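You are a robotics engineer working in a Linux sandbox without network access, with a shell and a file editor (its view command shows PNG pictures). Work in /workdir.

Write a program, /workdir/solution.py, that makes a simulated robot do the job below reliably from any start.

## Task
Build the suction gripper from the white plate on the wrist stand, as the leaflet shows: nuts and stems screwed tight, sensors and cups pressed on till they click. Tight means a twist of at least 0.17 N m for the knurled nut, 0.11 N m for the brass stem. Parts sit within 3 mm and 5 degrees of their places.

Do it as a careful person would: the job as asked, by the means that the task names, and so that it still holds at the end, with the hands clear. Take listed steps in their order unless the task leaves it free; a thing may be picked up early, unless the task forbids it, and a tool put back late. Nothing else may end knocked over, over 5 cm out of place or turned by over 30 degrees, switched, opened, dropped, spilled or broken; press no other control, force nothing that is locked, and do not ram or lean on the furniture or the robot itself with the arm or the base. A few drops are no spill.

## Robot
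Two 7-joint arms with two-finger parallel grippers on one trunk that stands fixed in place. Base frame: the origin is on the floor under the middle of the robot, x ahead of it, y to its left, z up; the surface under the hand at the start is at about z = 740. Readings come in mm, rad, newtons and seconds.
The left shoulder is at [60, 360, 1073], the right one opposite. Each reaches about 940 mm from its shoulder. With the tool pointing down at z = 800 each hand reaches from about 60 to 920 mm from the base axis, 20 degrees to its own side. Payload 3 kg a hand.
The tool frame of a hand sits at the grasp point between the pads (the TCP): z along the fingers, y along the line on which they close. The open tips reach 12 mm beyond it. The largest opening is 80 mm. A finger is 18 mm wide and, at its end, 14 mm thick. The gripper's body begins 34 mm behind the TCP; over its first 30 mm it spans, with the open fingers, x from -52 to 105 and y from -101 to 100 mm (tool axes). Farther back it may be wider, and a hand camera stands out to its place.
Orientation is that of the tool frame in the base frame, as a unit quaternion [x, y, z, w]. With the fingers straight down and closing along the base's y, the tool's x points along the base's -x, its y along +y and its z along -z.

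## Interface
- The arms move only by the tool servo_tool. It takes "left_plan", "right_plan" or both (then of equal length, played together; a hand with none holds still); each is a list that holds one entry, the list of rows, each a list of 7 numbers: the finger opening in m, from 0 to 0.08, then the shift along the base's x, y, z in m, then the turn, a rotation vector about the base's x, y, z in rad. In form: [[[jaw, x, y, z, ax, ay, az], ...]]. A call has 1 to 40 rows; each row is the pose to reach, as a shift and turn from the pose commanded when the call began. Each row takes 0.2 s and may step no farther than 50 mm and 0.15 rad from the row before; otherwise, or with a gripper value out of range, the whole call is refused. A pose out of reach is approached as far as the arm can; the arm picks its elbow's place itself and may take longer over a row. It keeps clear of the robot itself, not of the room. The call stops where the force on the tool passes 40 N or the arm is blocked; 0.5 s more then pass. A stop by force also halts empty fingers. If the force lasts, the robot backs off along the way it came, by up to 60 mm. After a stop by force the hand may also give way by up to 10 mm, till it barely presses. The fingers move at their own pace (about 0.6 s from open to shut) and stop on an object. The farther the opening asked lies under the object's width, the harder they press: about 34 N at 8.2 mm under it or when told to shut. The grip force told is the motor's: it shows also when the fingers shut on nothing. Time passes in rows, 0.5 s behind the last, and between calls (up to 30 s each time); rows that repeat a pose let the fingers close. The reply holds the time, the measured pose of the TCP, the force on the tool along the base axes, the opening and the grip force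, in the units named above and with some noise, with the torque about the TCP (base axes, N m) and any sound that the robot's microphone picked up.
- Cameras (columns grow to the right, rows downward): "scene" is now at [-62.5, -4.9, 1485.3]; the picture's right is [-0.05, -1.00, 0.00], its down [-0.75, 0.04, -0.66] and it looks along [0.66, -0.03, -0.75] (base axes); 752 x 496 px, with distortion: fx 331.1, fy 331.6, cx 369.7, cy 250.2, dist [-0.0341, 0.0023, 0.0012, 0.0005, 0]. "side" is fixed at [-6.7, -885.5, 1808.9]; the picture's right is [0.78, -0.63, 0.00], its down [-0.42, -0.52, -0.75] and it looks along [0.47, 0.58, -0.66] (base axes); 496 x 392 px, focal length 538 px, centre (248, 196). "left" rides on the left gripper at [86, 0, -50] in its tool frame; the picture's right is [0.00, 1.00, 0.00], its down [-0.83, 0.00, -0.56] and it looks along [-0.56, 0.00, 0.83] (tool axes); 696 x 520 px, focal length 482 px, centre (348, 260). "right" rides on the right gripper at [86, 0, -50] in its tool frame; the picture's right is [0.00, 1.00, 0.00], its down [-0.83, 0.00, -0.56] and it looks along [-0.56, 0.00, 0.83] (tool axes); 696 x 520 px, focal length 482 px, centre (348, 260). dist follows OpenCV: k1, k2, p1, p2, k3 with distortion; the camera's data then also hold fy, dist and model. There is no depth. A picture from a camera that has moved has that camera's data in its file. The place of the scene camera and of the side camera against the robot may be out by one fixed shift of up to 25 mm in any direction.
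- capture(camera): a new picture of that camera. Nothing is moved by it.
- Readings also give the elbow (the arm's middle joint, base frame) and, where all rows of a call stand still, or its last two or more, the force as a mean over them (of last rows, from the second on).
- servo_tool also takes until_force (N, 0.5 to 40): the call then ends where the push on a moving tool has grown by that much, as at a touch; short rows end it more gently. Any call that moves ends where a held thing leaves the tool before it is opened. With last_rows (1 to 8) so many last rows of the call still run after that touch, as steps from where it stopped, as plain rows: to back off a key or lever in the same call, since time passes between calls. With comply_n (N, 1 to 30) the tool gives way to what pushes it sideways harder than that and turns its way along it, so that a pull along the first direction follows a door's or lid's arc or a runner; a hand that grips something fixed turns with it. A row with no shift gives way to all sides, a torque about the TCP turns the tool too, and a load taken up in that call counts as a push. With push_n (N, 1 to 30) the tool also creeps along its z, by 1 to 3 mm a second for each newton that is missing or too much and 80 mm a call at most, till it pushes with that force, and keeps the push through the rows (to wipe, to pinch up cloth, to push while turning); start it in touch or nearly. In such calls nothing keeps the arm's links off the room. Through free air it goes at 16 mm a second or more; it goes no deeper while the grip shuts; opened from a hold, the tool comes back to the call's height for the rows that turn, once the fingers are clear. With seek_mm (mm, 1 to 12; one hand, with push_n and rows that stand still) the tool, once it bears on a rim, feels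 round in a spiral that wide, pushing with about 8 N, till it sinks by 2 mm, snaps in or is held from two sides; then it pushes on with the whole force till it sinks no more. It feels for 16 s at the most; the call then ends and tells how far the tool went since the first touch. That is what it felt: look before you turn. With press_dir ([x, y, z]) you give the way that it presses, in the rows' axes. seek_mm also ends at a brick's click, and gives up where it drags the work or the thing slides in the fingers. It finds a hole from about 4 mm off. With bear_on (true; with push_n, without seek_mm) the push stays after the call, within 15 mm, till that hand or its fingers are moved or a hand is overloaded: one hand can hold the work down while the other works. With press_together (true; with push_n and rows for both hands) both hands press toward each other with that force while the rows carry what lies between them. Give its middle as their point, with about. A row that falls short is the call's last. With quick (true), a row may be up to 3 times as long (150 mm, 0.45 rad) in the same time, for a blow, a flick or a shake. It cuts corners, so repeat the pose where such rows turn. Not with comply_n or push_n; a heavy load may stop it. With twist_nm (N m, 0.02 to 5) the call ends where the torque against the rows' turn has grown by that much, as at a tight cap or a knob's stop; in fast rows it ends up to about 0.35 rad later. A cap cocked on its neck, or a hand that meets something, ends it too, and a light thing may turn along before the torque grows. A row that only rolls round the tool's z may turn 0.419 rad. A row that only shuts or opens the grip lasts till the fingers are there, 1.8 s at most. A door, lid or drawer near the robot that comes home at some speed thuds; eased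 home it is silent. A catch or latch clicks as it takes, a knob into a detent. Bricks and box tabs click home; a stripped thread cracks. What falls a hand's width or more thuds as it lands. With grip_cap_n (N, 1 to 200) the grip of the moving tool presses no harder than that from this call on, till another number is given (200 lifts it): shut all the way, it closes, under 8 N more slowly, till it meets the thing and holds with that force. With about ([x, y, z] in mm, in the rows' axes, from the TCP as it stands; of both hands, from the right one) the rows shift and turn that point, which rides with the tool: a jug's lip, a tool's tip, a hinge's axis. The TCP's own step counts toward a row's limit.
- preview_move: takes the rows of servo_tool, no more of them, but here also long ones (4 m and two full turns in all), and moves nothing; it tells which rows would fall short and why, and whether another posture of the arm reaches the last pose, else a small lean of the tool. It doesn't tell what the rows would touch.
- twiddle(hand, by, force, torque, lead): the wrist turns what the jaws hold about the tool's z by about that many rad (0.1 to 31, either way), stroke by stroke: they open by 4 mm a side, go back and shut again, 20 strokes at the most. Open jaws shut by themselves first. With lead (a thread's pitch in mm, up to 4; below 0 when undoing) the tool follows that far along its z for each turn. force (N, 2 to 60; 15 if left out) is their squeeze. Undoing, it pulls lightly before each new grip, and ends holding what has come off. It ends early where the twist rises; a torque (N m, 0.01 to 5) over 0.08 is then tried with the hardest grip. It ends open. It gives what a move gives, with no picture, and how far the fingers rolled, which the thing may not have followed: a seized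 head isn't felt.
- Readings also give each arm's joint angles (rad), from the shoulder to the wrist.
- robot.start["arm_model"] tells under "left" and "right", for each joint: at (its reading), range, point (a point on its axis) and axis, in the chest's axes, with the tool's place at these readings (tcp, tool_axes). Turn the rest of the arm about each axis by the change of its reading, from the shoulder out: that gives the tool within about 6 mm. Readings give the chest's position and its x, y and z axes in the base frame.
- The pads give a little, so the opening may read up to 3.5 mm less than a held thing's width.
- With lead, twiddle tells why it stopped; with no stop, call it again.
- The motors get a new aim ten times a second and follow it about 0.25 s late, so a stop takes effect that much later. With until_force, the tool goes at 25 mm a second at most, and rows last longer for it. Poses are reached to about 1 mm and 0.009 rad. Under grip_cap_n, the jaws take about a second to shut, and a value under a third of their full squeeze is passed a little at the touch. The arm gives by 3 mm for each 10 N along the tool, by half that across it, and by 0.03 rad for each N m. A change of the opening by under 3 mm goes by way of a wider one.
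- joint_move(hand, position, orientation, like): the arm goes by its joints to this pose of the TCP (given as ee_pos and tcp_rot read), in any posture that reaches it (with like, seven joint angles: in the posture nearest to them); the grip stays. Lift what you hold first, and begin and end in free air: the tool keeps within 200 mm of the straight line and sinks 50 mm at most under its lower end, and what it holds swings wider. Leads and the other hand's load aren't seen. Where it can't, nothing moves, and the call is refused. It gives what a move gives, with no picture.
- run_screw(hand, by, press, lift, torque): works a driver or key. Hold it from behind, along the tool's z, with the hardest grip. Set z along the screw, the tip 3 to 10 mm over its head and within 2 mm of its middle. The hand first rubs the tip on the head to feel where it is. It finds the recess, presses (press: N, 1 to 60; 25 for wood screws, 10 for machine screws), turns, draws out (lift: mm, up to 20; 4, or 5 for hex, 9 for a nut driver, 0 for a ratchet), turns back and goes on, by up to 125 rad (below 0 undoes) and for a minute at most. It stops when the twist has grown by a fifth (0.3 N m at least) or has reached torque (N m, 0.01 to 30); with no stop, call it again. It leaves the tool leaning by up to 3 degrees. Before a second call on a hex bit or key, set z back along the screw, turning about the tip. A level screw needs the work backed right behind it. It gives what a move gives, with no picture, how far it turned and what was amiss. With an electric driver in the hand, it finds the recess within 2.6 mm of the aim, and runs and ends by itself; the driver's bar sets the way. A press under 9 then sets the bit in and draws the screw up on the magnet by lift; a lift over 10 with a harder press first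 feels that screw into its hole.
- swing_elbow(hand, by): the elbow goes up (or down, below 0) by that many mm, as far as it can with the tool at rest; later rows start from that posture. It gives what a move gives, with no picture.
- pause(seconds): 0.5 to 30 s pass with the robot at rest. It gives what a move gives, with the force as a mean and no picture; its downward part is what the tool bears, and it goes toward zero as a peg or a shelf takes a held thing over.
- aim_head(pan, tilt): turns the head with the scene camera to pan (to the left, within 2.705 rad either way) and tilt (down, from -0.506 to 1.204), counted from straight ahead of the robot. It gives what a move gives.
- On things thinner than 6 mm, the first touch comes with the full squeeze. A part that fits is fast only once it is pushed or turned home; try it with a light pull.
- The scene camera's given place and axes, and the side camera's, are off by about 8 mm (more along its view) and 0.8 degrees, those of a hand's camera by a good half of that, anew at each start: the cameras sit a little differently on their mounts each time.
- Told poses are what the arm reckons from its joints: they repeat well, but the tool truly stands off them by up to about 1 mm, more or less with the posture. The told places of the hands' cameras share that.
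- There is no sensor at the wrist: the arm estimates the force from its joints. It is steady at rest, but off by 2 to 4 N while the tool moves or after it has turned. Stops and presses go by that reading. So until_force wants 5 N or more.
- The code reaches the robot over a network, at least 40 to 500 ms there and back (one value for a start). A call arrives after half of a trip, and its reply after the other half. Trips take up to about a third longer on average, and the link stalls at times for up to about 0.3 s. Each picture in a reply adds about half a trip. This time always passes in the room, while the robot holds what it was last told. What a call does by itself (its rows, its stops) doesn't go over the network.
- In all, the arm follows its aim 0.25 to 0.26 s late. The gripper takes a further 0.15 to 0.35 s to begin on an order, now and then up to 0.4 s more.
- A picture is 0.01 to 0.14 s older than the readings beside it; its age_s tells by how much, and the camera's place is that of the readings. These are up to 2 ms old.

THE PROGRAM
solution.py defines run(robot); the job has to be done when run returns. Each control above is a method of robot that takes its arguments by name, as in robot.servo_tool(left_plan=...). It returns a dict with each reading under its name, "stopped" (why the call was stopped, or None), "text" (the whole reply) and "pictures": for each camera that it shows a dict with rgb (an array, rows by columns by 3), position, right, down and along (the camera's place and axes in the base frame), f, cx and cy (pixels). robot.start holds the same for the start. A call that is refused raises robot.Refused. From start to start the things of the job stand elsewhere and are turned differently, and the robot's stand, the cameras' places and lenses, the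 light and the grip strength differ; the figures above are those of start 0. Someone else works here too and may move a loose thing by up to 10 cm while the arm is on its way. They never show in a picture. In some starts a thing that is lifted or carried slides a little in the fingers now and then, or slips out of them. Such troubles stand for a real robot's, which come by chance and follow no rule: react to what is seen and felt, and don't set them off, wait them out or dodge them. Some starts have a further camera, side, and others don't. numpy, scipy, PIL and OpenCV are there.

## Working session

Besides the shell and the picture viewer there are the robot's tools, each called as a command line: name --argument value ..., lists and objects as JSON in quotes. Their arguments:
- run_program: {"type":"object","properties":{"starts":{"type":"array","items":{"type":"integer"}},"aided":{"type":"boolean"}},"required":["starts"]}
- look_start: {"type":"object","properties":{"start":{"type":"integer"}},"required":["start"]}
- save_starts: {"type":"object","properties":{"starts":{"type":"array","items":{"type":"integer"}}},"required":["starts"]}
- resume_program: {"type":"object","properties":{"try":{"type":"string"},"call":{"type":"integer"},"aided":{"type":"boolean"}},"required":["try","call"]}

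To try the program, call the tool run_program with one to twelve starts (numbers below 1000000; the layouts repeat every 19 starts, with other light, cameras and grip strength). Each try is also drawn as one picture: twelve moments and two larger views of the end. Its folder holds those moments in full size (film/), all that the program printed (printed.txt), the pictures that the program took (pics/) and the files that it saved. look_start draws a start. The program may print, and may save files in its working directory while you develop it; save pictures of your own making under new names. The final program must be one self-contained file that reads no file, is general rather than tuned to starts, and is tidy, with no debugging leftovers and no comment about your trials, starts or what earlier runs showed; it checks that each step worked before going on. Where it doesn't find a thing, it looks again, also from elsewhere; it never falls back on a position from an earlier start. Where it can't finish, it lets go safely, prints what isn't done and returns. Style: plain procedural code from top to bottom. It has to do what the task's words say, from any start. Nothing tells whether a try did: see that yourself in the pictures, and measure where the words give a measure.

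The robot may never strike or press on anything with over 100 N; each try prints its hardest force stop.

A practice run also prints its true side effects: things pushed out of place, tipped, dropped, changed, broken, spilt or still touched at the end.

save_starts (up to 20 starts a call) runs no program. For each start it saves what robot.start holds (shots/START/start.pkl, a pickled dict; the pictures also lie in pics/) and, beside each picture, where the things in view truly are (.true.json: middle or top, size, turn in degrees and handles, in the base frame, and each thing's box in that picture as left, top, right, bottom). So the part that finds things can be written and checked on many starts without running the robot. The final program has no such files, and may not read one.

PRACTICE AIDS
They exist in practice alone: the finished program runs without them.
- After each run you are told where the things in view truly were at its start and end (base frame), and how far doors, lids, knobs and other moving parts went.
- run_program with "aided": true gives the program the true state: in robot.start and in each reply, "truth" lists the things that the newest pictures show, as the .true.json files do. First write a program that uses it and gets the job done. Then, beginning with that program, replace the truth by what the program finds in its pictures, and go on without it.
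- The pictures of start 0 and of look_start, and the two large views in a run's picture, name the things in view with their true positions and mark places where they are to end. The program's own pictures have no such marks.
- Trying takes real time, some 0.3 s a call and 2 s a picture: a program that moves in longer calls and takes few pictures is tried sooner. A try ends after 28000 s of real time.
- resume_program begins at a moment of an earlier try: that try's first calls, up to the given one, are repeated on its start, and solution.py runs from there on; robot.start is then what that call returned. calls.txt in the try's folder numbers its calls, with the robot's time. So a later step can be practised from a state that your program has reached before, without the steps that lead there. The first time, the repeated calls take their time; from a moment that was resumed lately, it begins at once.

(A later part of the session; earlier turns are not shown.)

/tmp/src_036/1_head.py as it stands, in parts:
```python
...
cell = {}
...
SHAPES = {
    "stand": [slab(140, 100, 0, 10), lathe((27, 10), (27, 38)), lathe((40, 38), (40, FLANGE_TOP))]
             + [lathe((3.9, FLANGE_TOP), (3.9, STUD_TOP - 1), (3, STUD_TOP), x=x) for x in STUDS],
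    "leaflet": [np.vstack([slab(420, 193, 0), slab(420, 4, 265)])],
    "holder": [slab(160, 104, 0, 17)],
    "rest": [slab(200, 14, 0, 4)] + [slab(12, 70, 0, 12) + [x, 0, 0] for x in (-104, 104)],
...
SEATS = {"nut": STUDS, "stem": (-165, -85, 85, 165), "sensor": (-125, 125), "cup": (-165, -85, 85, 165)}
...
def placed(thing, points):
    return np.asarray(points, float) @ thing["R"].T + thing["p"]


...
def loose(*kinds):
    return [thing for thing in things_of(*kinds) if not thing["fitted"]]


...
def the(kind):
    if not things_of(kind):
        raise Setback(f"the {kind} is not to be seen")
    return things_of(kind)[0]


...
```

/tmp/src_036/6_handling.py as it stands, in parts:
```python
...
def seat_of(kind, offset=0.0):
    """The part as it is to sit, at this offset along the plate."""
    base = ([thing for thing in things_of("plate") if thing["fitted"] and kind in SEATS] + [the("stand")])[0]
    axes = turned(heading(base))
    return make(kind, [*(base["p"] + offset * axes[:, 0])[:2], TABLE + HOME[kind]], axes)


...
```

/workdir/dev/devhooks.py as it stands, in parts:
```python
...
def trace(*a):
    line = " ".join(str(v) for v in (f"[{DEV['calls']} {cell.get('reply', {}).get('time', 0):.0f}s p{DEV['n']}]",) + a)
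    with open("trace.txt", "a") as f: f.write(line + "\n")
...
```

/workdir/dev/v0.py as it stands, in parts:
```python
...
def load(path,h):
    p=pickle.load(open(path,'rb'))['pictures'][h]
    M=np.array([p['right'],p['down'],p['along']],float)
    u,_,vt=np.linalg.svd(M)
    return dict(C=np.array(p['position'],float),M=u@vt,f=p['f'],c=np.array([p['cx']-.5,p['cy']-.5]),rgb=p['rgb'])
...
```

```bash
cd /workdir/runs/036_start128; python - <<'E'
import cv2,glob,numpy as np,json
def f(n): return glob.glob(f'pics/{n:03d}_*.png')[0]
ns=sorted(int(p.split('/')[1].split('_')[0]) for p in glob.glob('pics/*.png'))
sel=[]
for n in ns:
    if 170<=n<=423:
        j=json.load(open(f(n).replace('.png','.json')))
        p=j['position']
        print(n,f(n)[-9:-4],p, end=' | ')
        if p[2]<1100 or (abs(p[0]-371)<5 and abs(p[1]+150)<5): sel.append(n)
print(len(sel))
ims=[]
for n in sel[-30:]:
    im=cv2.resize(cv2.imread(f(n)),(290,217),interpolation=cv2.INTER_AREA); cv2.putText(im,str(n)+f(n)[-9:-4],(5,18),0,0.6,(0,0,255),2); ims.append(im)
while len(ims)%5: ims.append(ims[0]*0)
cv2.imwrite('/tmp/seq.png',np.vstack([np.hstack(ims[i:i+5]) for i in range(0,len(ims),5)]))
E
```

```text
171 right [706.7, -430.0, 915.5] | 174 right [672.8, -408.6, 855.2] | 181 right [660.0, -137.3, 915.5] | 189 right [660.9, -96.9, 1005.0] | 191 right [660.5, -137.8, 944.7] | 195 right [660.5, -97.3, 1017.6] | 197 right [660.6, -137.0, 957.6] | 200 right [465.7, -70.6, 921.2] | 202 right [456.9, -110.1, 861.0] | 213 right [660.4, -97.6, 1017.4] | 215 right [660.9, -137.3, 957.6] | 217 right [371.4, -420.2, 1167.0] | 219 right [521.8, -420.2, 1167.5] | 222 right [676.0, -420.8, 1167.0] | 224 right [665.6, -150.6, 1167.4] | 226 right [521.3, -151.0, 1167.2] | 228 right [371.0, -150.5, 1167.3] | 231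 _left [371.2, 420.0, 1166.5] | 233 _left [521.0, 419.6, 1166.8] | 236 _left [676.2, 420.0, 1167.0] | 238 _left [666.0, 150.1, 1166.6] | 240 _left [521.4, 150.4, 1166.7] | 242 _left [371.5, 150.5, 1167.0] | 247 _left [498.3, -89.7, 924.7] | 249 _left [458.6, -90.7, 865.4] | 257 _left [421.8, 144.1, 844.4] | 267 _left [542.9, 19.3, 922.8] | 269 _left [490.1, 18.5, 873.7] | 279 _left [351.7, -197.2, 844.2] | 289 right [570.8, -159.5, 929.7] | 291 right [509.6, -160.9, 892.7] | 303 right [371.0, -421.3, 1167.3] | 305 right [521.5, -420.5, 1167.5] | 307 right [675.8, -421.1, 1167.8] | 309 right [666.1, -150.8, 1167.3] | 311 right [521.6, -151.1, 1167.3] | 313 right [371.1, -150.6, 1167.6] | 317 _left [370.5, 419.9, 1166.6] | 319 _left [522.2, 420.0, 1166.5] | 321 _left [676.7, 419.5, 1166.6] | 323 _left [666.0, 150.2, 1167.1] | 325 _left [521.4, 150.3, 1167.0] | 327 _left [371.2, 150.4, 1167.1] | 355 _left [393.1, 228.1, 925.2] | 357 _left [354.7, 238.4, 865.1] | 366 _left [460.9, -85.2, 844.9] | 377 _left [496.6, 270.5, 914.2] | 379 _left [476.9, 304.9, 855.1] | 388 _left [410.7, 308.5, 834.9] | 397 _left [411.1, 245.6, 915.1] | 399 _left [372.4, 255.3, 854.7] | 408 _left [446.1, 275.8, 834.4] | 418 right [480.7, -217.4, 925.4] | 420 right [440.3, -217.7, 865.5] | 32
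```

View /tmp/seq.png

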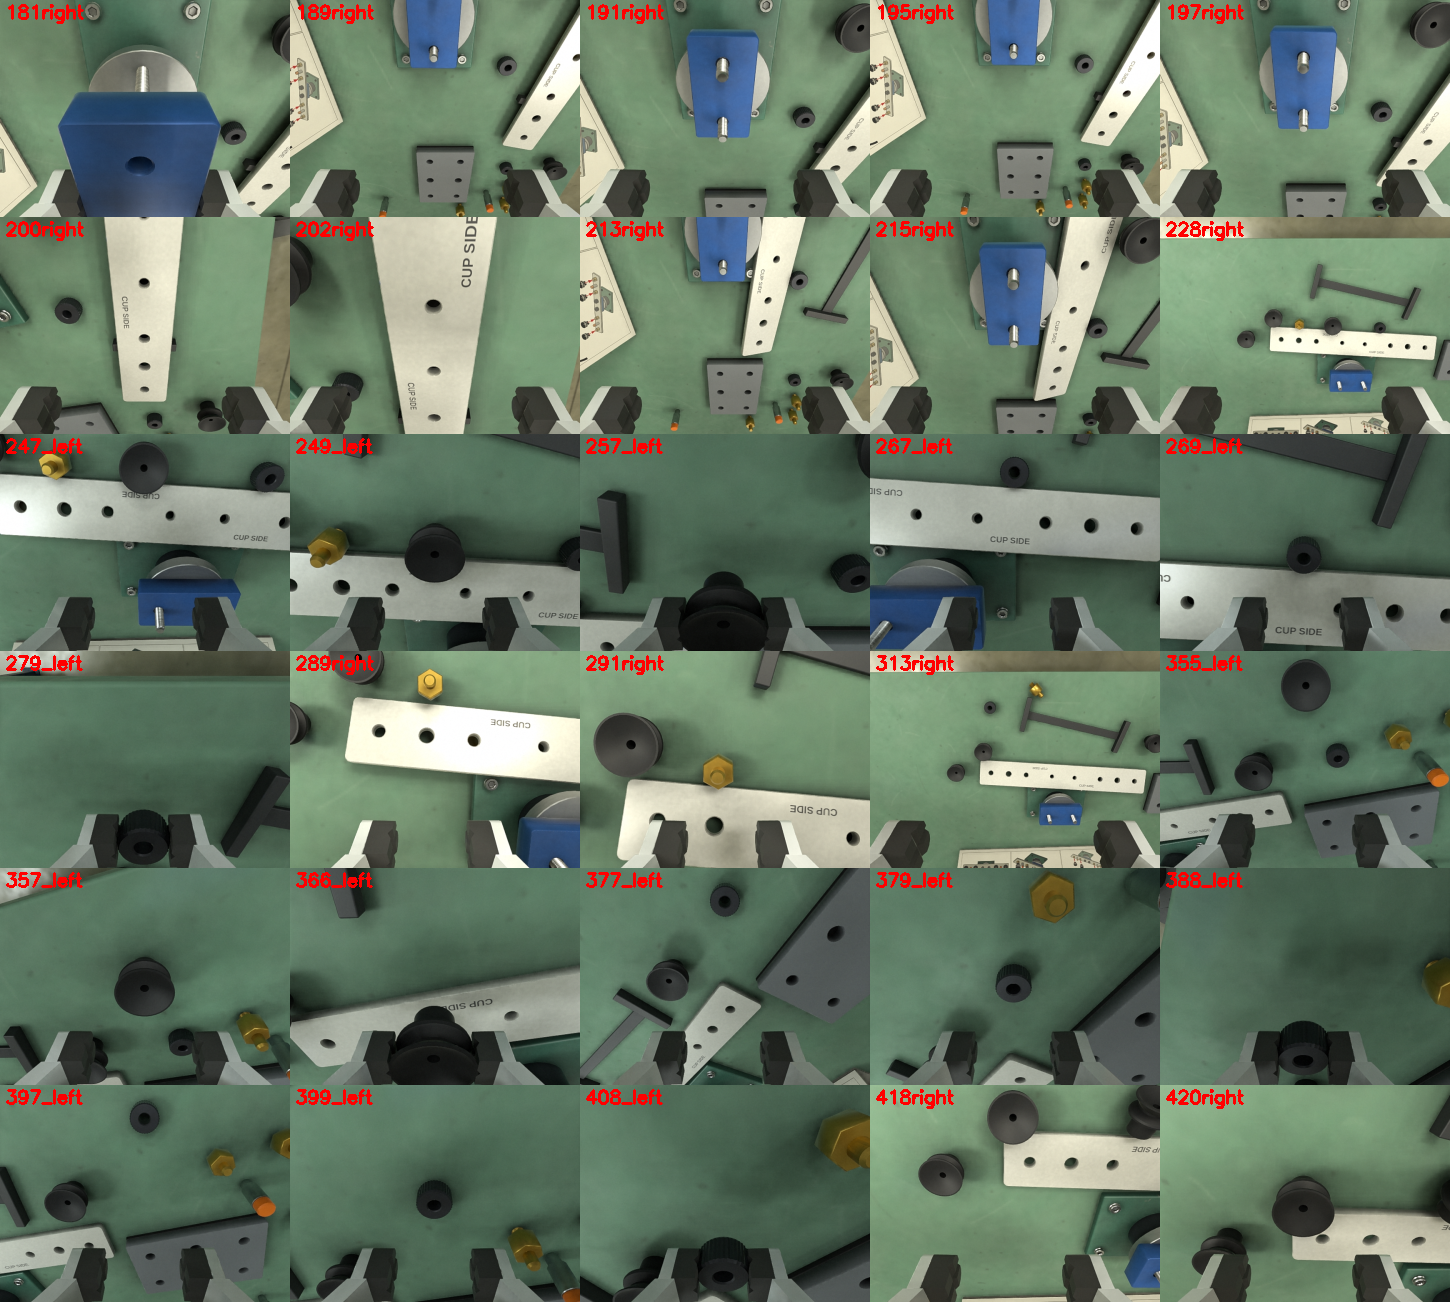

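```bash
cd /workdir/runs/036_start128; awk 'NR>=280 && NR<=335' calls.txt | tr '\n' ';'; cd ..; grep -l "LAY BACK" */trace.txt; grep -A14 "LAY BACK" $(grep -l "LAY BACK" */trace.txt | tail -3) | cut -c1-330 | sed 's/  */ /g' | head -70
```

```text
280 564.1 s servo_tool;281 564.4 s capture;282 566.9 s servo_tool;283 567.1 s capture;284 569.1 s servo_tool;285 569.4 s capture;286 571.3 s servo_tool;287 571.5 s capture;288 584.2 s servo_tool;289 589.3 s servo_tool;290 591.8 s servo_tool;291 596.6 s servo_tool;292 599.2 s servo_tool;293 601.3 s servo_tool;294 603.3 s servo_tool;295 605.5 s servo_tool;296 607.4 s servo_tool;297 608.9 s servo_tool;298 610.7 s servo_tool;299 611.6 s servo_tool;300 614.8 s servo_tool;301 615.7 s servo_tool;302 618.9 s servo_tool;303 649.6 s servo_tool;304 649.9 s preview_move;305 651.1 s preview_move;306 651.7 s preview_move;307 652.5 s preview_move;308 653.1 s preview_move;309 653.9 s preview_move;310 658.9 s servo_tool;311 662.7 s joint_move;312 666.5 s servo_tool;313 666.8 s capture;314 668.7 s servo_tool;315 668.9 s capture;316 696.6 s preview_move;317 697.9 s preview_move;318 699.0 s servo_tool;319 701.4 s servo_tool;320 703.2 s servo_tool;321 704.8 s servo_tool;322 707.8 s servo_tool;323 708.0 s capture;324 709.4 s servo_tool;325 710.9 s servo_tool;326 712.3 s servo_tool;327 715.4 s servo_tool;328 744.1 s preview_move;329 745.2 s preview_move;330 750.8 s servo_tool;331 752.1 s joint_move;332 755.9 s servo_tool;333 756.1 s capture;334 758.0 s servo_tool;335 758.3 s capture;020_start36/trace.txt
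020_start39/trace.txt
020_start41/trace.txt
020_start43/trace.txt
023_start24/trace.txt
023_start26/trace.txt
023_start29/trace.txt
023_start24/trace.txt:[312 482s p77] LAY BACK plate(534.5,-88.4,752.4 y84.3 t0 s0.88) [] [[array([548.8 , 55.89, 754.2 , -1.67, 0. ])], [array([ 522.18, -212.79, 754.2 , 1.47, 0. ])]]
023_start24/trace.txt-[312 482s p77] AWKWARD plate(534.5,-88.4,752.4 y84.3 t0 s0.88)
023_start24/trace.txt-[312 482s p77] PLAN None
023_start24/trace.txt-[313 482s p77] preview right [660.52 -49.47 805. 1.57 0. ] 7 every row is in reach
023_start24/trace.txt-[314 497s p77] send right 18 {} [660.8 -9.4 955.2] off [-0.32 -0.07 -0.2 ] 0.004 F [-1.1 -1.7 2. ] Tz -0.08 open 69.8 0.0 q [ 0.3 0.6 0.3 -0.2 -0.9] 
023_start24/trace.txt-[316 499s p78] send right 5 {} [660.7 -50.1 894.6] off [-0.18 0.63 0.4 ] 0.004 F [-1.5 -0.5 0.7] Tz -0.08 open 69.8 0.1 q [ 0.2 0.6 0.3 -0.2 -1. ] 
023_start24/trace.txt-[317 499s p79] SEAT spacer(660.0,-49.3,790.0 y90.0 t0 s0.00) 0.63
023_start24/trace.txt-[317 499s p79] NUDGE right spacer(571.4,-109.4,755.3 y84.7 t33 s0.81) [ 576.34 -110.14 795.93 0.45 0. ] [ 615.16 -255.03 795.93 0.45 0. ]
023_start24/trace.txt-[318 503s p79] send right 13 {} [ 575.7 -109.8 826.1] off [ 0.64 -0.34 -0.17] 0.008 F [-0.8 -0.1 0.7] Tz -0.1 open 0.0 27.5 q [ 0.4 0.5 0.1 -0.1 0.1] 
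023_start24/trace.txt-[319 505s p79] send right 8 {'until_force': 8} [ 577. -109.9 796.2] off [-0.66 -0.24 -0.27] 0.007 F [-1.3 1.3 0.9] Tz 0.0 open 0.0 27.6 q [ 0.4 0.5 0.1 -0.1 0.1] 
023_start24/trace.txt-[320 508s p79] send right 10 {'push_n': 8} [ 578.1 -109.8 791. ] off [-1.56 -0.27 5.01] 0.005 F [1.8 1.3 7.7] Tz 0.02 open 0.0 27.4 q [ 0.4 0.6 0.1 -0.1 0.1] 
023_start24/trace.txt-[321 515s p79] send right 31 {'push_n': 8} [ 616.4 -254.3 770.3] off [ 0.52 -0.39 20.7 ] 0.003 F [-0.4 2. 7.9] Tz 0.0 open 0.0 27.4 q [ 0.1 0.6 0.1 -0.1 -0.2] 
023_start24/trace.txt-[322 516s p79] send right 1 {} [ 616.5 -254.7 770.4] off [-0.1 0.4 -0.1] 0.005 F [0.7 0. 0.3] Tz -0.04 open 7.9 0.1 q [ 0.1 0.6 0.1 -0.1 -0.2] 
023_start24/trace.txt-[323 520s p79] send right 3 {'until_force': 30} [ 614.9 -254.7 821.5] off [1.46 0.25 3.83] 0.005 F [-1.9 0.6 -1.4] Tz 0.12 open 7.9 0.1 q [ 0.1 0.5 0.1 -0.1 -0.2] 
023_start24/trace.txt-[324 523s p79] send right 15 {} [ 444.7 -420.3 1100. ] off [0.3 0.3 0. ] 0.003 F [-1.2 1.9 -0.7] Tz 0.06 open 79.9 0.0 q [-0.1 -0.4 -0.1 -0. -0.1] 
--
023_start26/trace.txt:[417 664s p116] LAY BACK plate(538.7,-161.4,752.0 y86.2 t0 s0.83) [] [[], []]
023_start26/trace.txt-[417 664s p116] AWKWARD plate(538.7,-161.4,752.0 y86.2 t0 s0.83)
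023_start26/trace.txt-[418 664s p116] preview left [ 472.79 -215.97 765. -0.26 0. ] 6 every row is in reach
023_start26/trace.txt-[419 664s p116] preview left [526. 270. 765. -0.26 0. ] 13 every row is in reach
023_start26/trace.txt-[419 664s p116] PLAN ('left', 'cup(472.8,-216.0,740.0 y0.0 t0 s0.81)', array([ 472.79, -215.97, 765. , -0.26, 0. ]), array([526. , 270. , 765. , -0.26, 0. ]))
023_start26/trace.txt-[420 664s p116] preview left [ 511.42 -226.32 875. -0.26 0. ] 4 every row is in reach
023_start26/trace.txt-[421 684s p116] send left 16 {} [ 512. -226.6 874.9] off [-0.58 0.28 0.1 ] 0.005 F [0.1 0.8 0.3] Tz -0.07 open 49.0 0.0 q [ 0.8 0.8 0.1 -0.1 0.7] 
023_start26/trace.txt-[423 685s p117] send left 5 {} [ 472.6 -216.3 814.6] off [0.19 0.33 0.4 ] 0.005 F [ 0.5 -0.5 -0.1] Tz -0.03 open 49.0 0.0 q [ 0.9 0.8 0.1 -0.1 0.7] 
023_start26/trace.txt-[424 685s p118] INSPECT left cup(472.8,-216.0,740.0 y0.0 t0 s0.81) -> cup(471.6,-216.2,739.7 y0.0 t0 s0.80) last view 0.83 [-0.15 -0.13 0. ]
023_start26/trace.txt-[424 685s p118] AWKWARD plate(538.7,-161.4,752.0 y86.2 t0 s0.83)
023_start26/trace.txt-[425 685s p118] preview left [ 471.62 -216.17 764.73 -0.26 0. ] 4 every row is in reach
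023_start26/trace.txt-[426 685s p118] preview left [526. 270. 765. -0.26 0. ] 11 every row is in reach
023_start26/trace.txt-[426 685s p118] PLAN ('left', 'cup(471.6,-216.2,739.7 y0.0 t0 s0.80)', array([ 471.62, -216.17, 764.73, -0.26, 0. ]), array([526. , 270. , 765. , -0.26, 0. ]))
023_start26/trace.txt-[427 690s p118] send left 2 {} [ 471.9 -216.4 801.2] off [-0.28 0.23 -0.47] 0.005 F [-0.2 0.6 0.1] Tz 0.0 open 49.0 0.1 q [ 0.9 0.8 0.1 -0.1 0.7] 
023_start26/trace.txt-[428 692s p118] send left 2 {'until_force': 12} [ 472.3 -216.2 765.2] off [-0.68 0.03 -0.47] 0.005 F [ 0.8 -1. -0.4] Tz 0.08 open 49.0 0.1 q [ 0.9 0.9 0.1 -0.1 0.7] 
--
023_start29/trace.txt:[241 380s p61] LAY BACK plate(591.7,-179.1,751.9 y96.1 t0 s0.80) [] [[array([573.2 , -5.12, 754.2 , -1.46, 0. ])], [array([ 610.27, -353.15, 754.2 , 1.68, 0. ])]]
023_start29/trace.txt-[241 380s p61] AWKWARD plate(591.7,-179.1,751.9 y96.1 t0 s0.80)
023_start29/trace.txt-[242 380s p61] preview left [ 490.89 -218.15 765. -1.05 0. ] 7 every row is in reach
023_start29/trace.txt-[243 380s p61] preview left [562. 234. 765. -1.05 0. ] 14 every row is in reach
023_start29/trace.txt-[243 380s p61] PLAN ('left', 'cup(490.9,-218.2,740.0 y0.0 t0 s0.84)', array([ 490.89, -218.15, 765. , -1.05, 0. ]), array([562. , 234. , 765. , -1.05, 0. ]))
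023_start29/trace.txt-[244 396s p61] send left 14 {} [ 379.8 559.6 1039.8] off [0.2 0.4 0.2] 0.003 F [-0.3 -1.4 -0.9] Tz -0.06 open 48.7 0.0 q [-1. -0.5 0.4 0.2 -0.7] 
023_start29/trace.txt-[245 397s p61] UNWOUND left [-0.56 0.1 0. 1.97 -0. 1.07 -0.56] [-1.04 -0.55 0.47 2.64 0.28 1.02 -0.79] 
023_start29/trace.txt-[246 397s p61] preview left [ 510.89 -252.79 875. -1.05 0. ] 6 every row is in reach
023_start29/trace.txt-[247 403s p61] send left 25 {} [ 510.9 -252.8 874.8] off [-0.01 0.01 0.2 ] 0.006 F [ 0.2 -1.1 -1. ] Tz -0.07 open 48.7 0.1 q [-1.7 -1.1 2.3 0.8 -0.4] 
023_start29/trace.txt-[249 405s p62] send left 5 {} [ 490.5 -218.1 814.8] off [ 0.39 -0.05 0.2 ] 0.003 F [-0.8 -0.6 -1.7] Tz -0.08 open 48.7 0.0 q [-1.6 -1.1 2.3 0.8 -0.5] 
023_start29/trace.txt-[250 405s p63] INSPECT left cup(490.9,-218.2,740.0 y0.0 t0 s0.84) -> cup(490.3,-217.5,739.5 y0.0 t0 s0.93) last view 0.98 [-0.11 -0.03 -0. ]
023_start29/trace.txt-[250 405s p63] AWKWARD plate(591.7,-179.1,751.9 y96.1 t0 s0.80)
023_start29/trace.txt-[251 405s p63] preview left [ 490.27 -217.55 764.51 -1.05 0. ] 4 every row is in reach
023_start29/trace.txt-[252 405s p63] preview left [562. 234. 765. -1.05 0. ] 11 every row is in reach
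023_start29/trace.txt-[252 405s p63] PLAN ('left', 'cup(490.3,-217.5,739.5 y0.0 t0 s0.93)', array([ 490.27, -217.55, 764.51, -1.05, 0. ]), array([562. , 234. , 765. , -1.05, 0. ]))
```

```bash
cd /workdir/dev; cat mock.py allmock.sh ed.py; nproc; free -g | head -2; cd ../runs; grep -A16 "LAY BACK" 020_start36/trace.txt | cut -c1-260 | sed 's/  */ /g' | head -20
```

```text
import os,sys,glob,json,pickle,shutil
os.environ['OMP_NUM_THREADS']='1'; os.environ['OPENBLAS_NUM_THREADS']='1'
s=int(sys.argv[1]); import warnings; warnings.filterwarnings('ignore',message='.*(multiply|cast)')
src=''.join(open(f).read() for f in sorted(glob.glob('/workdir/dev/src/[0-9]*.py')))+'\nMAX_SETBACKS=0\nSTATE=""\n'+open('/workdir/dev/devhooks.py').read()
shutil.rmtree(f'/tmp/mock{s}',ignore_errors=True); os.makedirs(f'/tmp/mock{s}'); os.chdir(f'/tmp/mock{s}')
open('sol.py','w').write(src); exec(compile(src,f'/tmp/mock{s}/sol.py','exec')); cv2.setNumThreads(1)
NAMES={'spacer block':'spacer','white tool plate':'plate','knurled nut':'nut','brass stem':'stem','part sensor':'sensor','suction cup':'cup','stem holder':'holder','plate rest':'rest','leaflet':'leaflet'}
T={}
for f in glob.glob(f'/workdir/shots/{s}/pics/*.true.json')+glob.glob(f'/workdir/shots/{s}/*.true.json'):
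    j=json.load(open(f))
    for t in (j if isinstance(j,list) else j['things']): T[t['name'],tuple(t['centre'])]=t
for f in glob.glob(f'/workdir/runs/009_start{s}/sv_*.pkl'):
    for t in pickle.load(open(f,'rb'))['truth']:
        if not any(k[0]==t['name'] and span(np.subtract(k[1],t['centre']))<25 for k in T): T[t['name'],tuple(t['centre'])]=t
W=[]
for t in T.values():
    k=NAMES.get(t['name'])
    if k:
        R=turned(np.radians(t['yaw']+(90 if s!=17 else -90)*(t['tilt']>45)),np.pi/2*(t['tilt']>45)); p=t['centre']-R[:,2]*height_of(k)/2
        if t['tilt']<45: p[2]=min((740,750,752),key=lambda z:abs(z-p[2]))
        W.append(make(k,p,R))
h=[t for t in W if t['kind']=='holder'][0]['p']
STAND=make('stand',[660 if s==8 or h[0]<665 else 710,round((h[1]-305)/50)*50,740],turned(np.pi/2)); W.append(STAND)
0 and print(s,'stand',STAND['p'],'plate',[(t['p']-STAND['p'],round(np.degrees(heading(t)))) for t in W if t['kind']=='plate'],{k:sum(t['kind']==k for t in W) for k in SEATS})
COL={'stand':[(40,72,58),(20,20,20),(130,125,120),(200,200,200),(200,200,200)],'leaflet':[(160,155,135)],'holder':[(90,90,92)],'rest':[(30,30,30)]*3,'spacer':[(30,60,130)],'plate':[(190,188,175)],'nut':[(35,35,35)],'stem':[(130,100,25)]*3,'sensor':[(55,75,62)]*2+[(215,110,35)],'cup':[(35,35,35)]*3}
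class Mock:
    class Refused(Exception): pass
    def __init__(self):
        self.start=pickle.load(open(f'/workdir/shots/{s}/start.pkl','rb')); self.t=0
        self.tool={h:make('tool',self.start[h+'_ee_pos'],turned(0,np.pi)) for h in SIDE}; self.yaw={h:0. for h in SIDE}; self.open={h:80 for h in SIDE}; self.held=None; self.worst=99
    def reply(self,stopped=None,text='',tz=0):
        r={'stopped':stopped,'text':text,'time':self.t}
        for h in SIDE:
            q7=SIDE[h]*(self.yaw[h]-bearing(h,self.tool[h]['p'])); assert -3.65<q7<2.08,(h,q7)
            a=[2.077-q7,-3.648-q7] if h=='right' else [q7+3.648,q7-2.077]
            r.update({h+'_ee_pos':self.tool[h]['p'].copy(),h+'_tcp_rot':Rotation.from_matrix(self.tool[h]['R']).as_quat(),h+'_wrist_force':[0,0,0],h+'_ft_torque':[0,0,tz],h+'_opening':self.open[h],h+'_grasp_force':0,h+'_joint angles':[0]*6+[q7],h+" joints allow a turn about the tool's z of":a})
        return r
    def preview_move(self,**kw):
        (k,v),=kw.items()
        if len(v[0])>40: raise self.Refused('rows')
        return {'text':'every row is in reach'}
    def servo_tool(self,**kw):
        h='left' if 'left_plan' in kw else 'right'; rows=np.array(kw[h+'_plan'][0]); assert len(rows)<=40 and 0<=rows[0,0]<=.08
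        t0=self.tool[h]; self.t+=.2*len(rows)+.8; stop=None; text=''; tz=0; jaw=rows[0,0]*1000
        if self.held and self.held[0]==h and jaw>0:
            w=self.held[1]; self.held=None
            if tilt_of(w)<.2: w['R']=turned(heading(w))
            if 'seat' not in w: w['p'][2]+=min((740,757),key=lambda z:abs(z-placed(w,SKIN[w['kind']])[:,2].min()))-placed(w,np.vstack(SHAPES[w['kind']]))[:,2].min()
        if not self.held:
            self.open[h]=jaw
            if jaw==0:
                w=min([w for w in W if w['kind'] in WIDTH],key=lambda w:span(middle(w)-t0['p']))
                if span(middle(w)-t0['p'])<22: self.held=(h,w,held_by(t0,w)); self.open[h]=WIDTH[w['kind']]-1
        for r in rows:
            n=make('tool',t0['p']+r[1:4]*1000,Rotation.from_rotvec(r[4:]).as_matrix()@t0['R']); o=self.tool[h]
            d=Rotation.from_matrix(n['R']@o['R'].T).as_rotvec(); assert span(n['p']-o['p'])<=50 and (span(d)<=.15 or span(d[:2])<.01 and span(d)<.419),(d,n['p']-o['p'])
            self.yaw[h]+=wrapped(heading(n)-heading(o)); self.tool[h]=n
            if self.held and self.held[0]==h:
                w=self.held[1]; k=w['kind']; c=carried_by(n,self.held[2])
                if 'seat' in w:
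                    if k in TIGHT:
                        w['p'][2]=max(w['p'][2]+d[2]/6.28*1.25,740+HOME[k]); tz=.4*(w['p'][2]==740+HOME[k]); self.open[h]=WIDTH[k]-2+5*tz*abs(np.sin(4*self.yaw[h]))
                    elif 'until_force' in kw and not text: stop='touch'; n['p'][2]+=740+HOME[k]-w['p'][2]; w['p'][2]=740+HOME[k]; text='heard: snap'; break
                else:
                    w.update(p=c['p'],R=c['R']); z=740+HOME[k]+{'nut':8,'stem':3.5,'sensor':8,'cup':6}.get(k,0)
                    if abs(w['p'][0]-STAND['p'][0])<3 and abs(w['p'][1]-STAND['p'][1])<170 and z-6<w['p'][2]<z and 'until_force' in kw:
                        n['p'][2]+=z-w['p'][2]; w['p'][2]=z; w['seat']=1; stop='touch'; break
            ob=obstacles([w for w in W if not (self.held and w is self.held[1]) and span(middle(w)-n['p'])>35],n['p'])
            g=clearance(np.append(n['p'],[heading(n),np.arctan2(-n['R'][2,0],-n['R'][2,2])]),self.open[h],ob)
            g=g if g>0 or n['p'][2]>780 else 99
            if g<1.5: trace('COLLISION',g,n['p'])
            self.worst=min(self.worst,g)
        return self.reply(stop,text,tz)
    def capture(self,camera):
        t=self.tool[camera]; ax=CAMERA_AXES_IN_TOOL@t['R'].T; v={'eye':placed(t,CAMERA_IN_TOOL),'axes':ax,'f':481.8*2,'centre':np.array([695.5,519.5])}
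        im=np.zeros((1040,1392,3),np.uint8); im[:]=(90,80,60)
        def poly(P,c):
            d=(P-v['eye'])@ax[2]-8
            if d.max()<=0: return
            if d.min()<0: P=np.vstack([P[d>0]]+[a+(b-a)*da/(da-db) for a,da in zip(P[d>0],d[d>0]) for b,db in zip(P[d<=0],d[d<=0])])
            px=hull(v,P)[1].astype(np.float32)
            if abs(px).max()>3000:
                a,px=cv2.intersectConvexConvex(px,np.float32([[-9,-9],[1400,-9],[1400,1050],[-9,1050]]))
                if px is None: return
            cv2.fillConvexPoly(im,np.round(px*8).astype(np.int32),c,shift=3)
        poly(slab(760,1300,740)+[735,0,0],(72,99,82))
        L=[]
        for w in W:
            for i,(p,c) in enumerate(zip(SHAPES[w['kind']],COL[w['kind']])):
                if w['kind']=='sensor' and i<2 and tilt_of(w)>1: c=(140,140,140)
                if w['kind']=='stand' and i>2:
                    x=STUDS[i-3]
                    for a,b in ((50,67),(68,75),(76,88)): L.append((placed(w,lathe((3.9,a),(3.9,b),x=x)),(235,235,235)))
                else: L.append((placed(w,p),c))
            L+=[(placed(w,p+.01*UP),(12,16,20)) for p in HOLES.get(w['kind'],[])]
        L+=[(placed(STAND,p),(130,130,130)) for p in SCREWS]
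        for P,c in sorted(L,key=lambda l:l[0][:,2].max()): poly(P,c)
        return {'pictures':{camera:{'rgb':cv2.resize(im,(696,520),interpolation=cv2.INTER_AREA),'position':v['eye'],'right':ax[0],'down':ax[1],'along':ax[2],'f':481.8,'cx':348,'cy':260}}}
M=Mock()
try: run(M)
except RuntimeError: pass
print(s,'worst gap',round(M.worst,1),'puts',open('trace.txt').read().count(' PUT '),'cpu',round(time.process_time()))
cd /workdir/dev; rm -f /tmp/m*.out; echo ${@:-$(seq 0 18)} | tr ' ' '\n' | xargs -P2 -I{} sh -c 'timeout 300 python mock.py {} > /tmp/m{}.out 2>&1'; for f in $(ls -v /tmp/m*.out); do tail -4 $f | tr '\n' ' '; echo; done
def sub(f,*pairs):
    p=__import__('glob').glob('/workdir/dev/src/'+f[0]+'*.py')[0]; s=open(p).read()
    for a,b in zip(pairs[::2],pairs[1::2]):
        assert a in s,(f,a); s=s.replace(a,b)
    open(p,'w').write(s)
def swap(f,a,b,new):
    p=__import__('glob').glob('/workdir/dev/src/'+f[0]+'*.py')[0]; s=open(p).read(); i=s.index(a); j=s.index(b,i) if b else len(s); open(p,'w').write(s[:i]+new+s[j:])
2
               total        used        free      shared  buff/cache   available
Mem:               3           0           3           0           0           3
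[557 866s p153] LAY BACK plate(635.1,-106.1,740.0 y91.7 t0 s0.78) ['plate(566.5,-112.5,752.0 y90.0 t0 s0.00)'] [[array([630.52, 48.82, 754.2 , -1.54, 0. ])], [array([ 640.2 , -281.04, 754.2 , 1.6 , 0. ])]]
[558 878s p153] send left 14 {} [ 380.3 559.8 1040.2] off [-0.3 0.2 -0.2] 0.005 F [-1.4 2.2 -1.6] Tz -0.13 open 79.8 0.0 q [-0.1 -0.5 -0.4 -0.3 -0.3] 
[559 883s p153] send left 21 {} [630.5 48.2 793.9] off [0.02 0.62 0.3 ] 0.006 F [ 0. 1. -0.1] Tz -0.11 open 79.8 0.0 q [ 0.5 0.7 -0. 0. -1.1] 
[560 885s p153] send left 2 {'until_force': 12} [630.5 49.2 754.3] off [ 0.02 -0.38 -0.1 ] 0.006 F [-1.3 -0.3 -0.6] Tz -0.09 open 79.8 0.1 q [ 0.5 0.8 -0.1 0.1 -1.1] 
[561 890s p153] send right 20 {} [ 640.2 -281.3 793.9] off [-0. 0.26 0.3 ] 0.001 F [-0.1 1. -0.4] Tz -0.07 open 78.4 0.0 q [ 0.8 0.7 -0.7 0.8 -2. ] 
[562 892s p153] send right 2 {'until_force': 12} [ 640.2 -281. 754.3] off [-0. -0.04 -0.1 ] 0.001 F [ 2.8 -0.1 1.2] Tz 0.19 open 78.4 0.0 q [ 0.8 0.8 -0.6 0.8 -2. ] 
[563 894s p153] send left 1 {'grip_cap_n': 20} [630.8 49.2 754.3] off [-0.29 -0.27 -0.07] 0.004 F [-2.2 -0.3 -1.4] Tz 0.13 open 56.3 18.8 q [ 0.5 0.8 -0. 0.1 -1.1] 
[564 896s p153] send right 1 {'grip_cap_n': 20} [ 639.9 -281.1 754.3] off [ 0.3 0.07 -0.07] 0.001 F [2.8 0.3 1.1] Tz 0.15 open 56.3 18.9 q [ 0.8 0.8 -0.6 0.8 -2. ] 
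[565 901s p153] send left 9 {'right_plan': [[[0.0, 0.0, 0.0, 0.0125, 0.0, 0.0, 0.0], [0.0, 0.0, 0.0, 0.025, 0.0, 0.0, 0.0], [0.0, 0.0, 0.0, 0.025, 0.0, 0.0, 0.0], [0.0, -0.013715319360656167, -0.0012813063032935021, 0.025, 0.0, 0.0, -0.005779804046874438], [0.
[566 903s p153] send left 14 {'right_plan': [[[0.0, 0.0, 0.0, -0.0019230769230769232, 0.0, 0.0, 0.0], [0.0, 0.0, 0.0, -0.0038461538461538464, 0.0, 0.0, 0.0], [0.0, 0.0, 0.0, -0.0057692307692307696, 0.0, 0.0, 0.0], [0.0, 0.0, 0.0, -0.007692307692307693, 0.0, 0.
[567 904s p153] send left 1 {} [567.1 42.4 766.3] off [0.1 0.2 0.2] 0.0 F [-0.9 -0.1 -1. ] Tz 0.03 open 78.4 0.0 q [ 0.6 0.7 -0. 0. -1. ] 
[568 906s p153] send right 1 {} [ 567.2 -287.9 766.2] off [0.2 0.1 0. ] 0.006 F [-0.7 0. 1.3] Tz -0.08 open 78.4 0.1 q [ 0.9 0.7 -0.6 0.9 -2. ] 
[569 906s p153] send left 1 {} [567.1 42.5 766.3] off [0.07 0.04 0.14] 0.0 F [-1.5 0.4 -0.4] Tz 0.04 open 78.4 0.2 q [ 0.6 0.7 -0. 0. -1. ] 
[570 909s p153] send left 3 {'until_force': 30} [566.3 42.4 820.9] off [0.85 0.05 0.5 ] 0.006 F [ 1.2 1.1 -1.2] Tz -0.25 open 78.4 0.1 q [ 0.6 0.5 -0. 0. -1. ] 
[571 910s p153] send right 1 {} [ 567.2 -287.9 766.2] off [0.14 0.07 0. ] 0.005 F [-1.4 0.1 0.8] Tz -0.19 open 78.4 0.1 q [ 0.9 0.7 -0.6 0.9 -2. ] 
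[572 913s p153] send right 3 {'until_force': 30} [ 566.9 -287.6 820.4] off [ 0.4 -0.13 0.8 ] 0.002 F [ 1.4 -0.6 -1.5] Tz 0.1 open 78.4 0.1 q [ 1. 0.5 -0.8 0.7 -1.9] 
[572 913s p153] AWKWARD
```

```bash
cd /workdir/dev; ls -la /tmp/m*.out | head -3; for f in $(ls -v /tmp/m*.out); do tail -2 $f | tr '\n' ' '; echo; done; grep -n "^def within" -A8 src/2_pictures.py; grep -n "^def hull" -A8 src/2_pictures.py; grep -n "^def sample" -A5 src/2_pictures.py; grep -n "^def grown" -A5 src/2_pictures.py
python - <<'E'
import glob,pickle,re,sys
src=''.join(open(f).read() for f in sorted(glob.glob('/workdir/dev/src/[0-9]*.py'))); exec(src)
for d in sorted(glob.glob('/workdir/runs/024_*')+glob.glob('/workdir/runs/035_*')):
    for f in sorted(glob.glob(d+'/state*.pkl'),key=lambda f:int(re.findall(r'state(\d+)',f)[0])):
        st=pickle.load(open(f,'rb'))
        if st['steps'][0][0]=='plate':
            cell.update(st); pl=the('plate'); se=seat_of('plate')
            way=cv2.convexHull(np.vstack([placed(p,SHAPES['plate'][0]) for p in (pl,se)])[:,:2].astype(np.float32))
            ins=[(t['kind'],t.get('moves'),t['p'][:2].round().tolist()) for t in loose(*SEATS) if cv2.pointPolygonTest(way,tuple(t['p'][:2]),True)>-15]
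            print(d[-8:],'plate',pl['p'][:2].round(),'stand',se['p'][:2].round(),'puts',open(d+'/trace.txt').read().count(' PUT '),ins); break
E
```

```text
-rw-r--r-- 1 agent agent 117 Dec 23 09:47 /tmp/m1.out
-rw-r--r-- 1 agent agent 119 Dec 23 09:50 /tmp/m14.out
-rw-r--r-- 1 agent agent 120 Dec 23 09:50 /tmp/m18.out
time 1118.999999999999 calls 751 pictures 142 setbacks 0 1 worst gap 3.2 puts 4 cpu 61 
time 1135.399999999999 calls 787 pictures 148 setbacks 0 3 worst gap 3.2 puts 6 cpu 70 
time 1137.7999999999984 calls 785 pictures 148 setbacks 0 5 worst gap 3.2 puts 6 cpu 71 
time 1129.3999999999985 calls 782 pictures 151 setbacks 0 6 worst gap 3.3 puts 7 cpu 79 
time 1162.1999999999982 calls 809 pictures 154 setbacks 0 14 worst gap 3.3 puts 8 cpu 83 
time 1157.7999999999981 calls 826 pictures 156 setbacks 0 18 worst gap 3.2 puts 8 cpu 107 
88:def within(polygon, pixels):
89-    sides = np.roll(polygon, -1, axis=0) - polygon
90-    offsets = pixels[:, None] - polygon
91-    return (sides[:, 0] * offsets[..., 1] >= sides[:, 1] * offsets[..., 0]).all(axis=1)
92-
93-
94-def exposed(view, thing, pixels):
95-    """Which of a thing's pixels are in sight and not behind the plate or the stand's flange."""
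96-    seen = in_sight(view, pixels)
81:def hull(view, corners):
82-    """The corners on a convex piece's outline, in order, and their pixels."""
83-    pixels = project(view, corners)
84-    order = cv2.convexHull(pixels.astype(np.float32), returnPoints=False).ravel()
85-    return corners[order], pixels[order]
86-
87-
88-def within(polygon, pixels):
89-    sides = np.roll(polygon, -1, axis=0) - polygon
75:def sample(image, pixels):
76-    if image.ndim == 3:
77-        return np.stack([sample(image[..., i], pixels) for i in range(3)], axis=-1)
78-    return map_coordinates(image, [pixels[..., 1], pixels[..., 0]], output=float, order=1, mode="nearest")
79-
80-
186:def grown(mask, pixels):
187-    return cv2.dilate(mask, cv2.getStructuringElement(cv2.MORPH_ELLIPSE, (2 * int(pixels) + 1,) * 2))
188-
189-
190-def shown(kind, fitted=False):
191-    """The pieces of a thing that show well. On the plate, a sensor's foot is sunk and a stem's flats mirror it."""
start100 plate [537. -89.] stand [660. -50.] puts 7 []
start101 plate [534.  58.] stand [660.  50.] puts 8 []
start102 plate [ 547. -161.] stand [ 711. -100.] puts 10 [('stem', 1, [616.0, 0.0]), ('stem', 1, [616.0, 72.0])]
start103 plate [ 495. -132.] stand [ 660. -151.] puts 7 [('sensor', 1, [563.0, -198.0])]
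start104 plate [520.  57.] stand [659.  50.] puts 9 []
start105 plate [ 590. -177.] stand [ 711. -101.] puts 10 []
start106 plate [551. -79.] stand [ 710. -150.] puts 6 []
start107 plate [521.  50.] stand [661.  50.] puts 11 []
start108 plate [544. -87.] stand [711. -50.] puts 6 [('sensor', 1, [616.0, 71.0]), ('stem', 1, [616.0, 0.0])]
start109 plate [477. -24.] stand [661. -50.] puts 8 [('stem', 1, [545.0, -162.0]), ('nut', 1, [562.0, 18.0]), ('cup', 1, [545.0, -90.0]), ('cup', 1, [526.0, -216.0])]
start113 plate [520. -50.] stand [660. -50.] puts 8 []
start115 plate [535. -10.] stand [661. -49.] puts 14 []
start116 plate [ 537. -221.] stand [ 659. -151.] puts 10 []
start117 plate [536.  37.] stand [661.  51.] puts 6 []
start119 plate [536. -89.] stand [660. -50.] puts 7 []
start120 plate [534.  58.] stand [660.  50.] puts 9 []
start121 plate [ 548. -161.] stand [ 710. -100.] puts 9 [('nut', 1, [617.0, 72.0]), ('stem', 1, [617.0, -18.0])]
```

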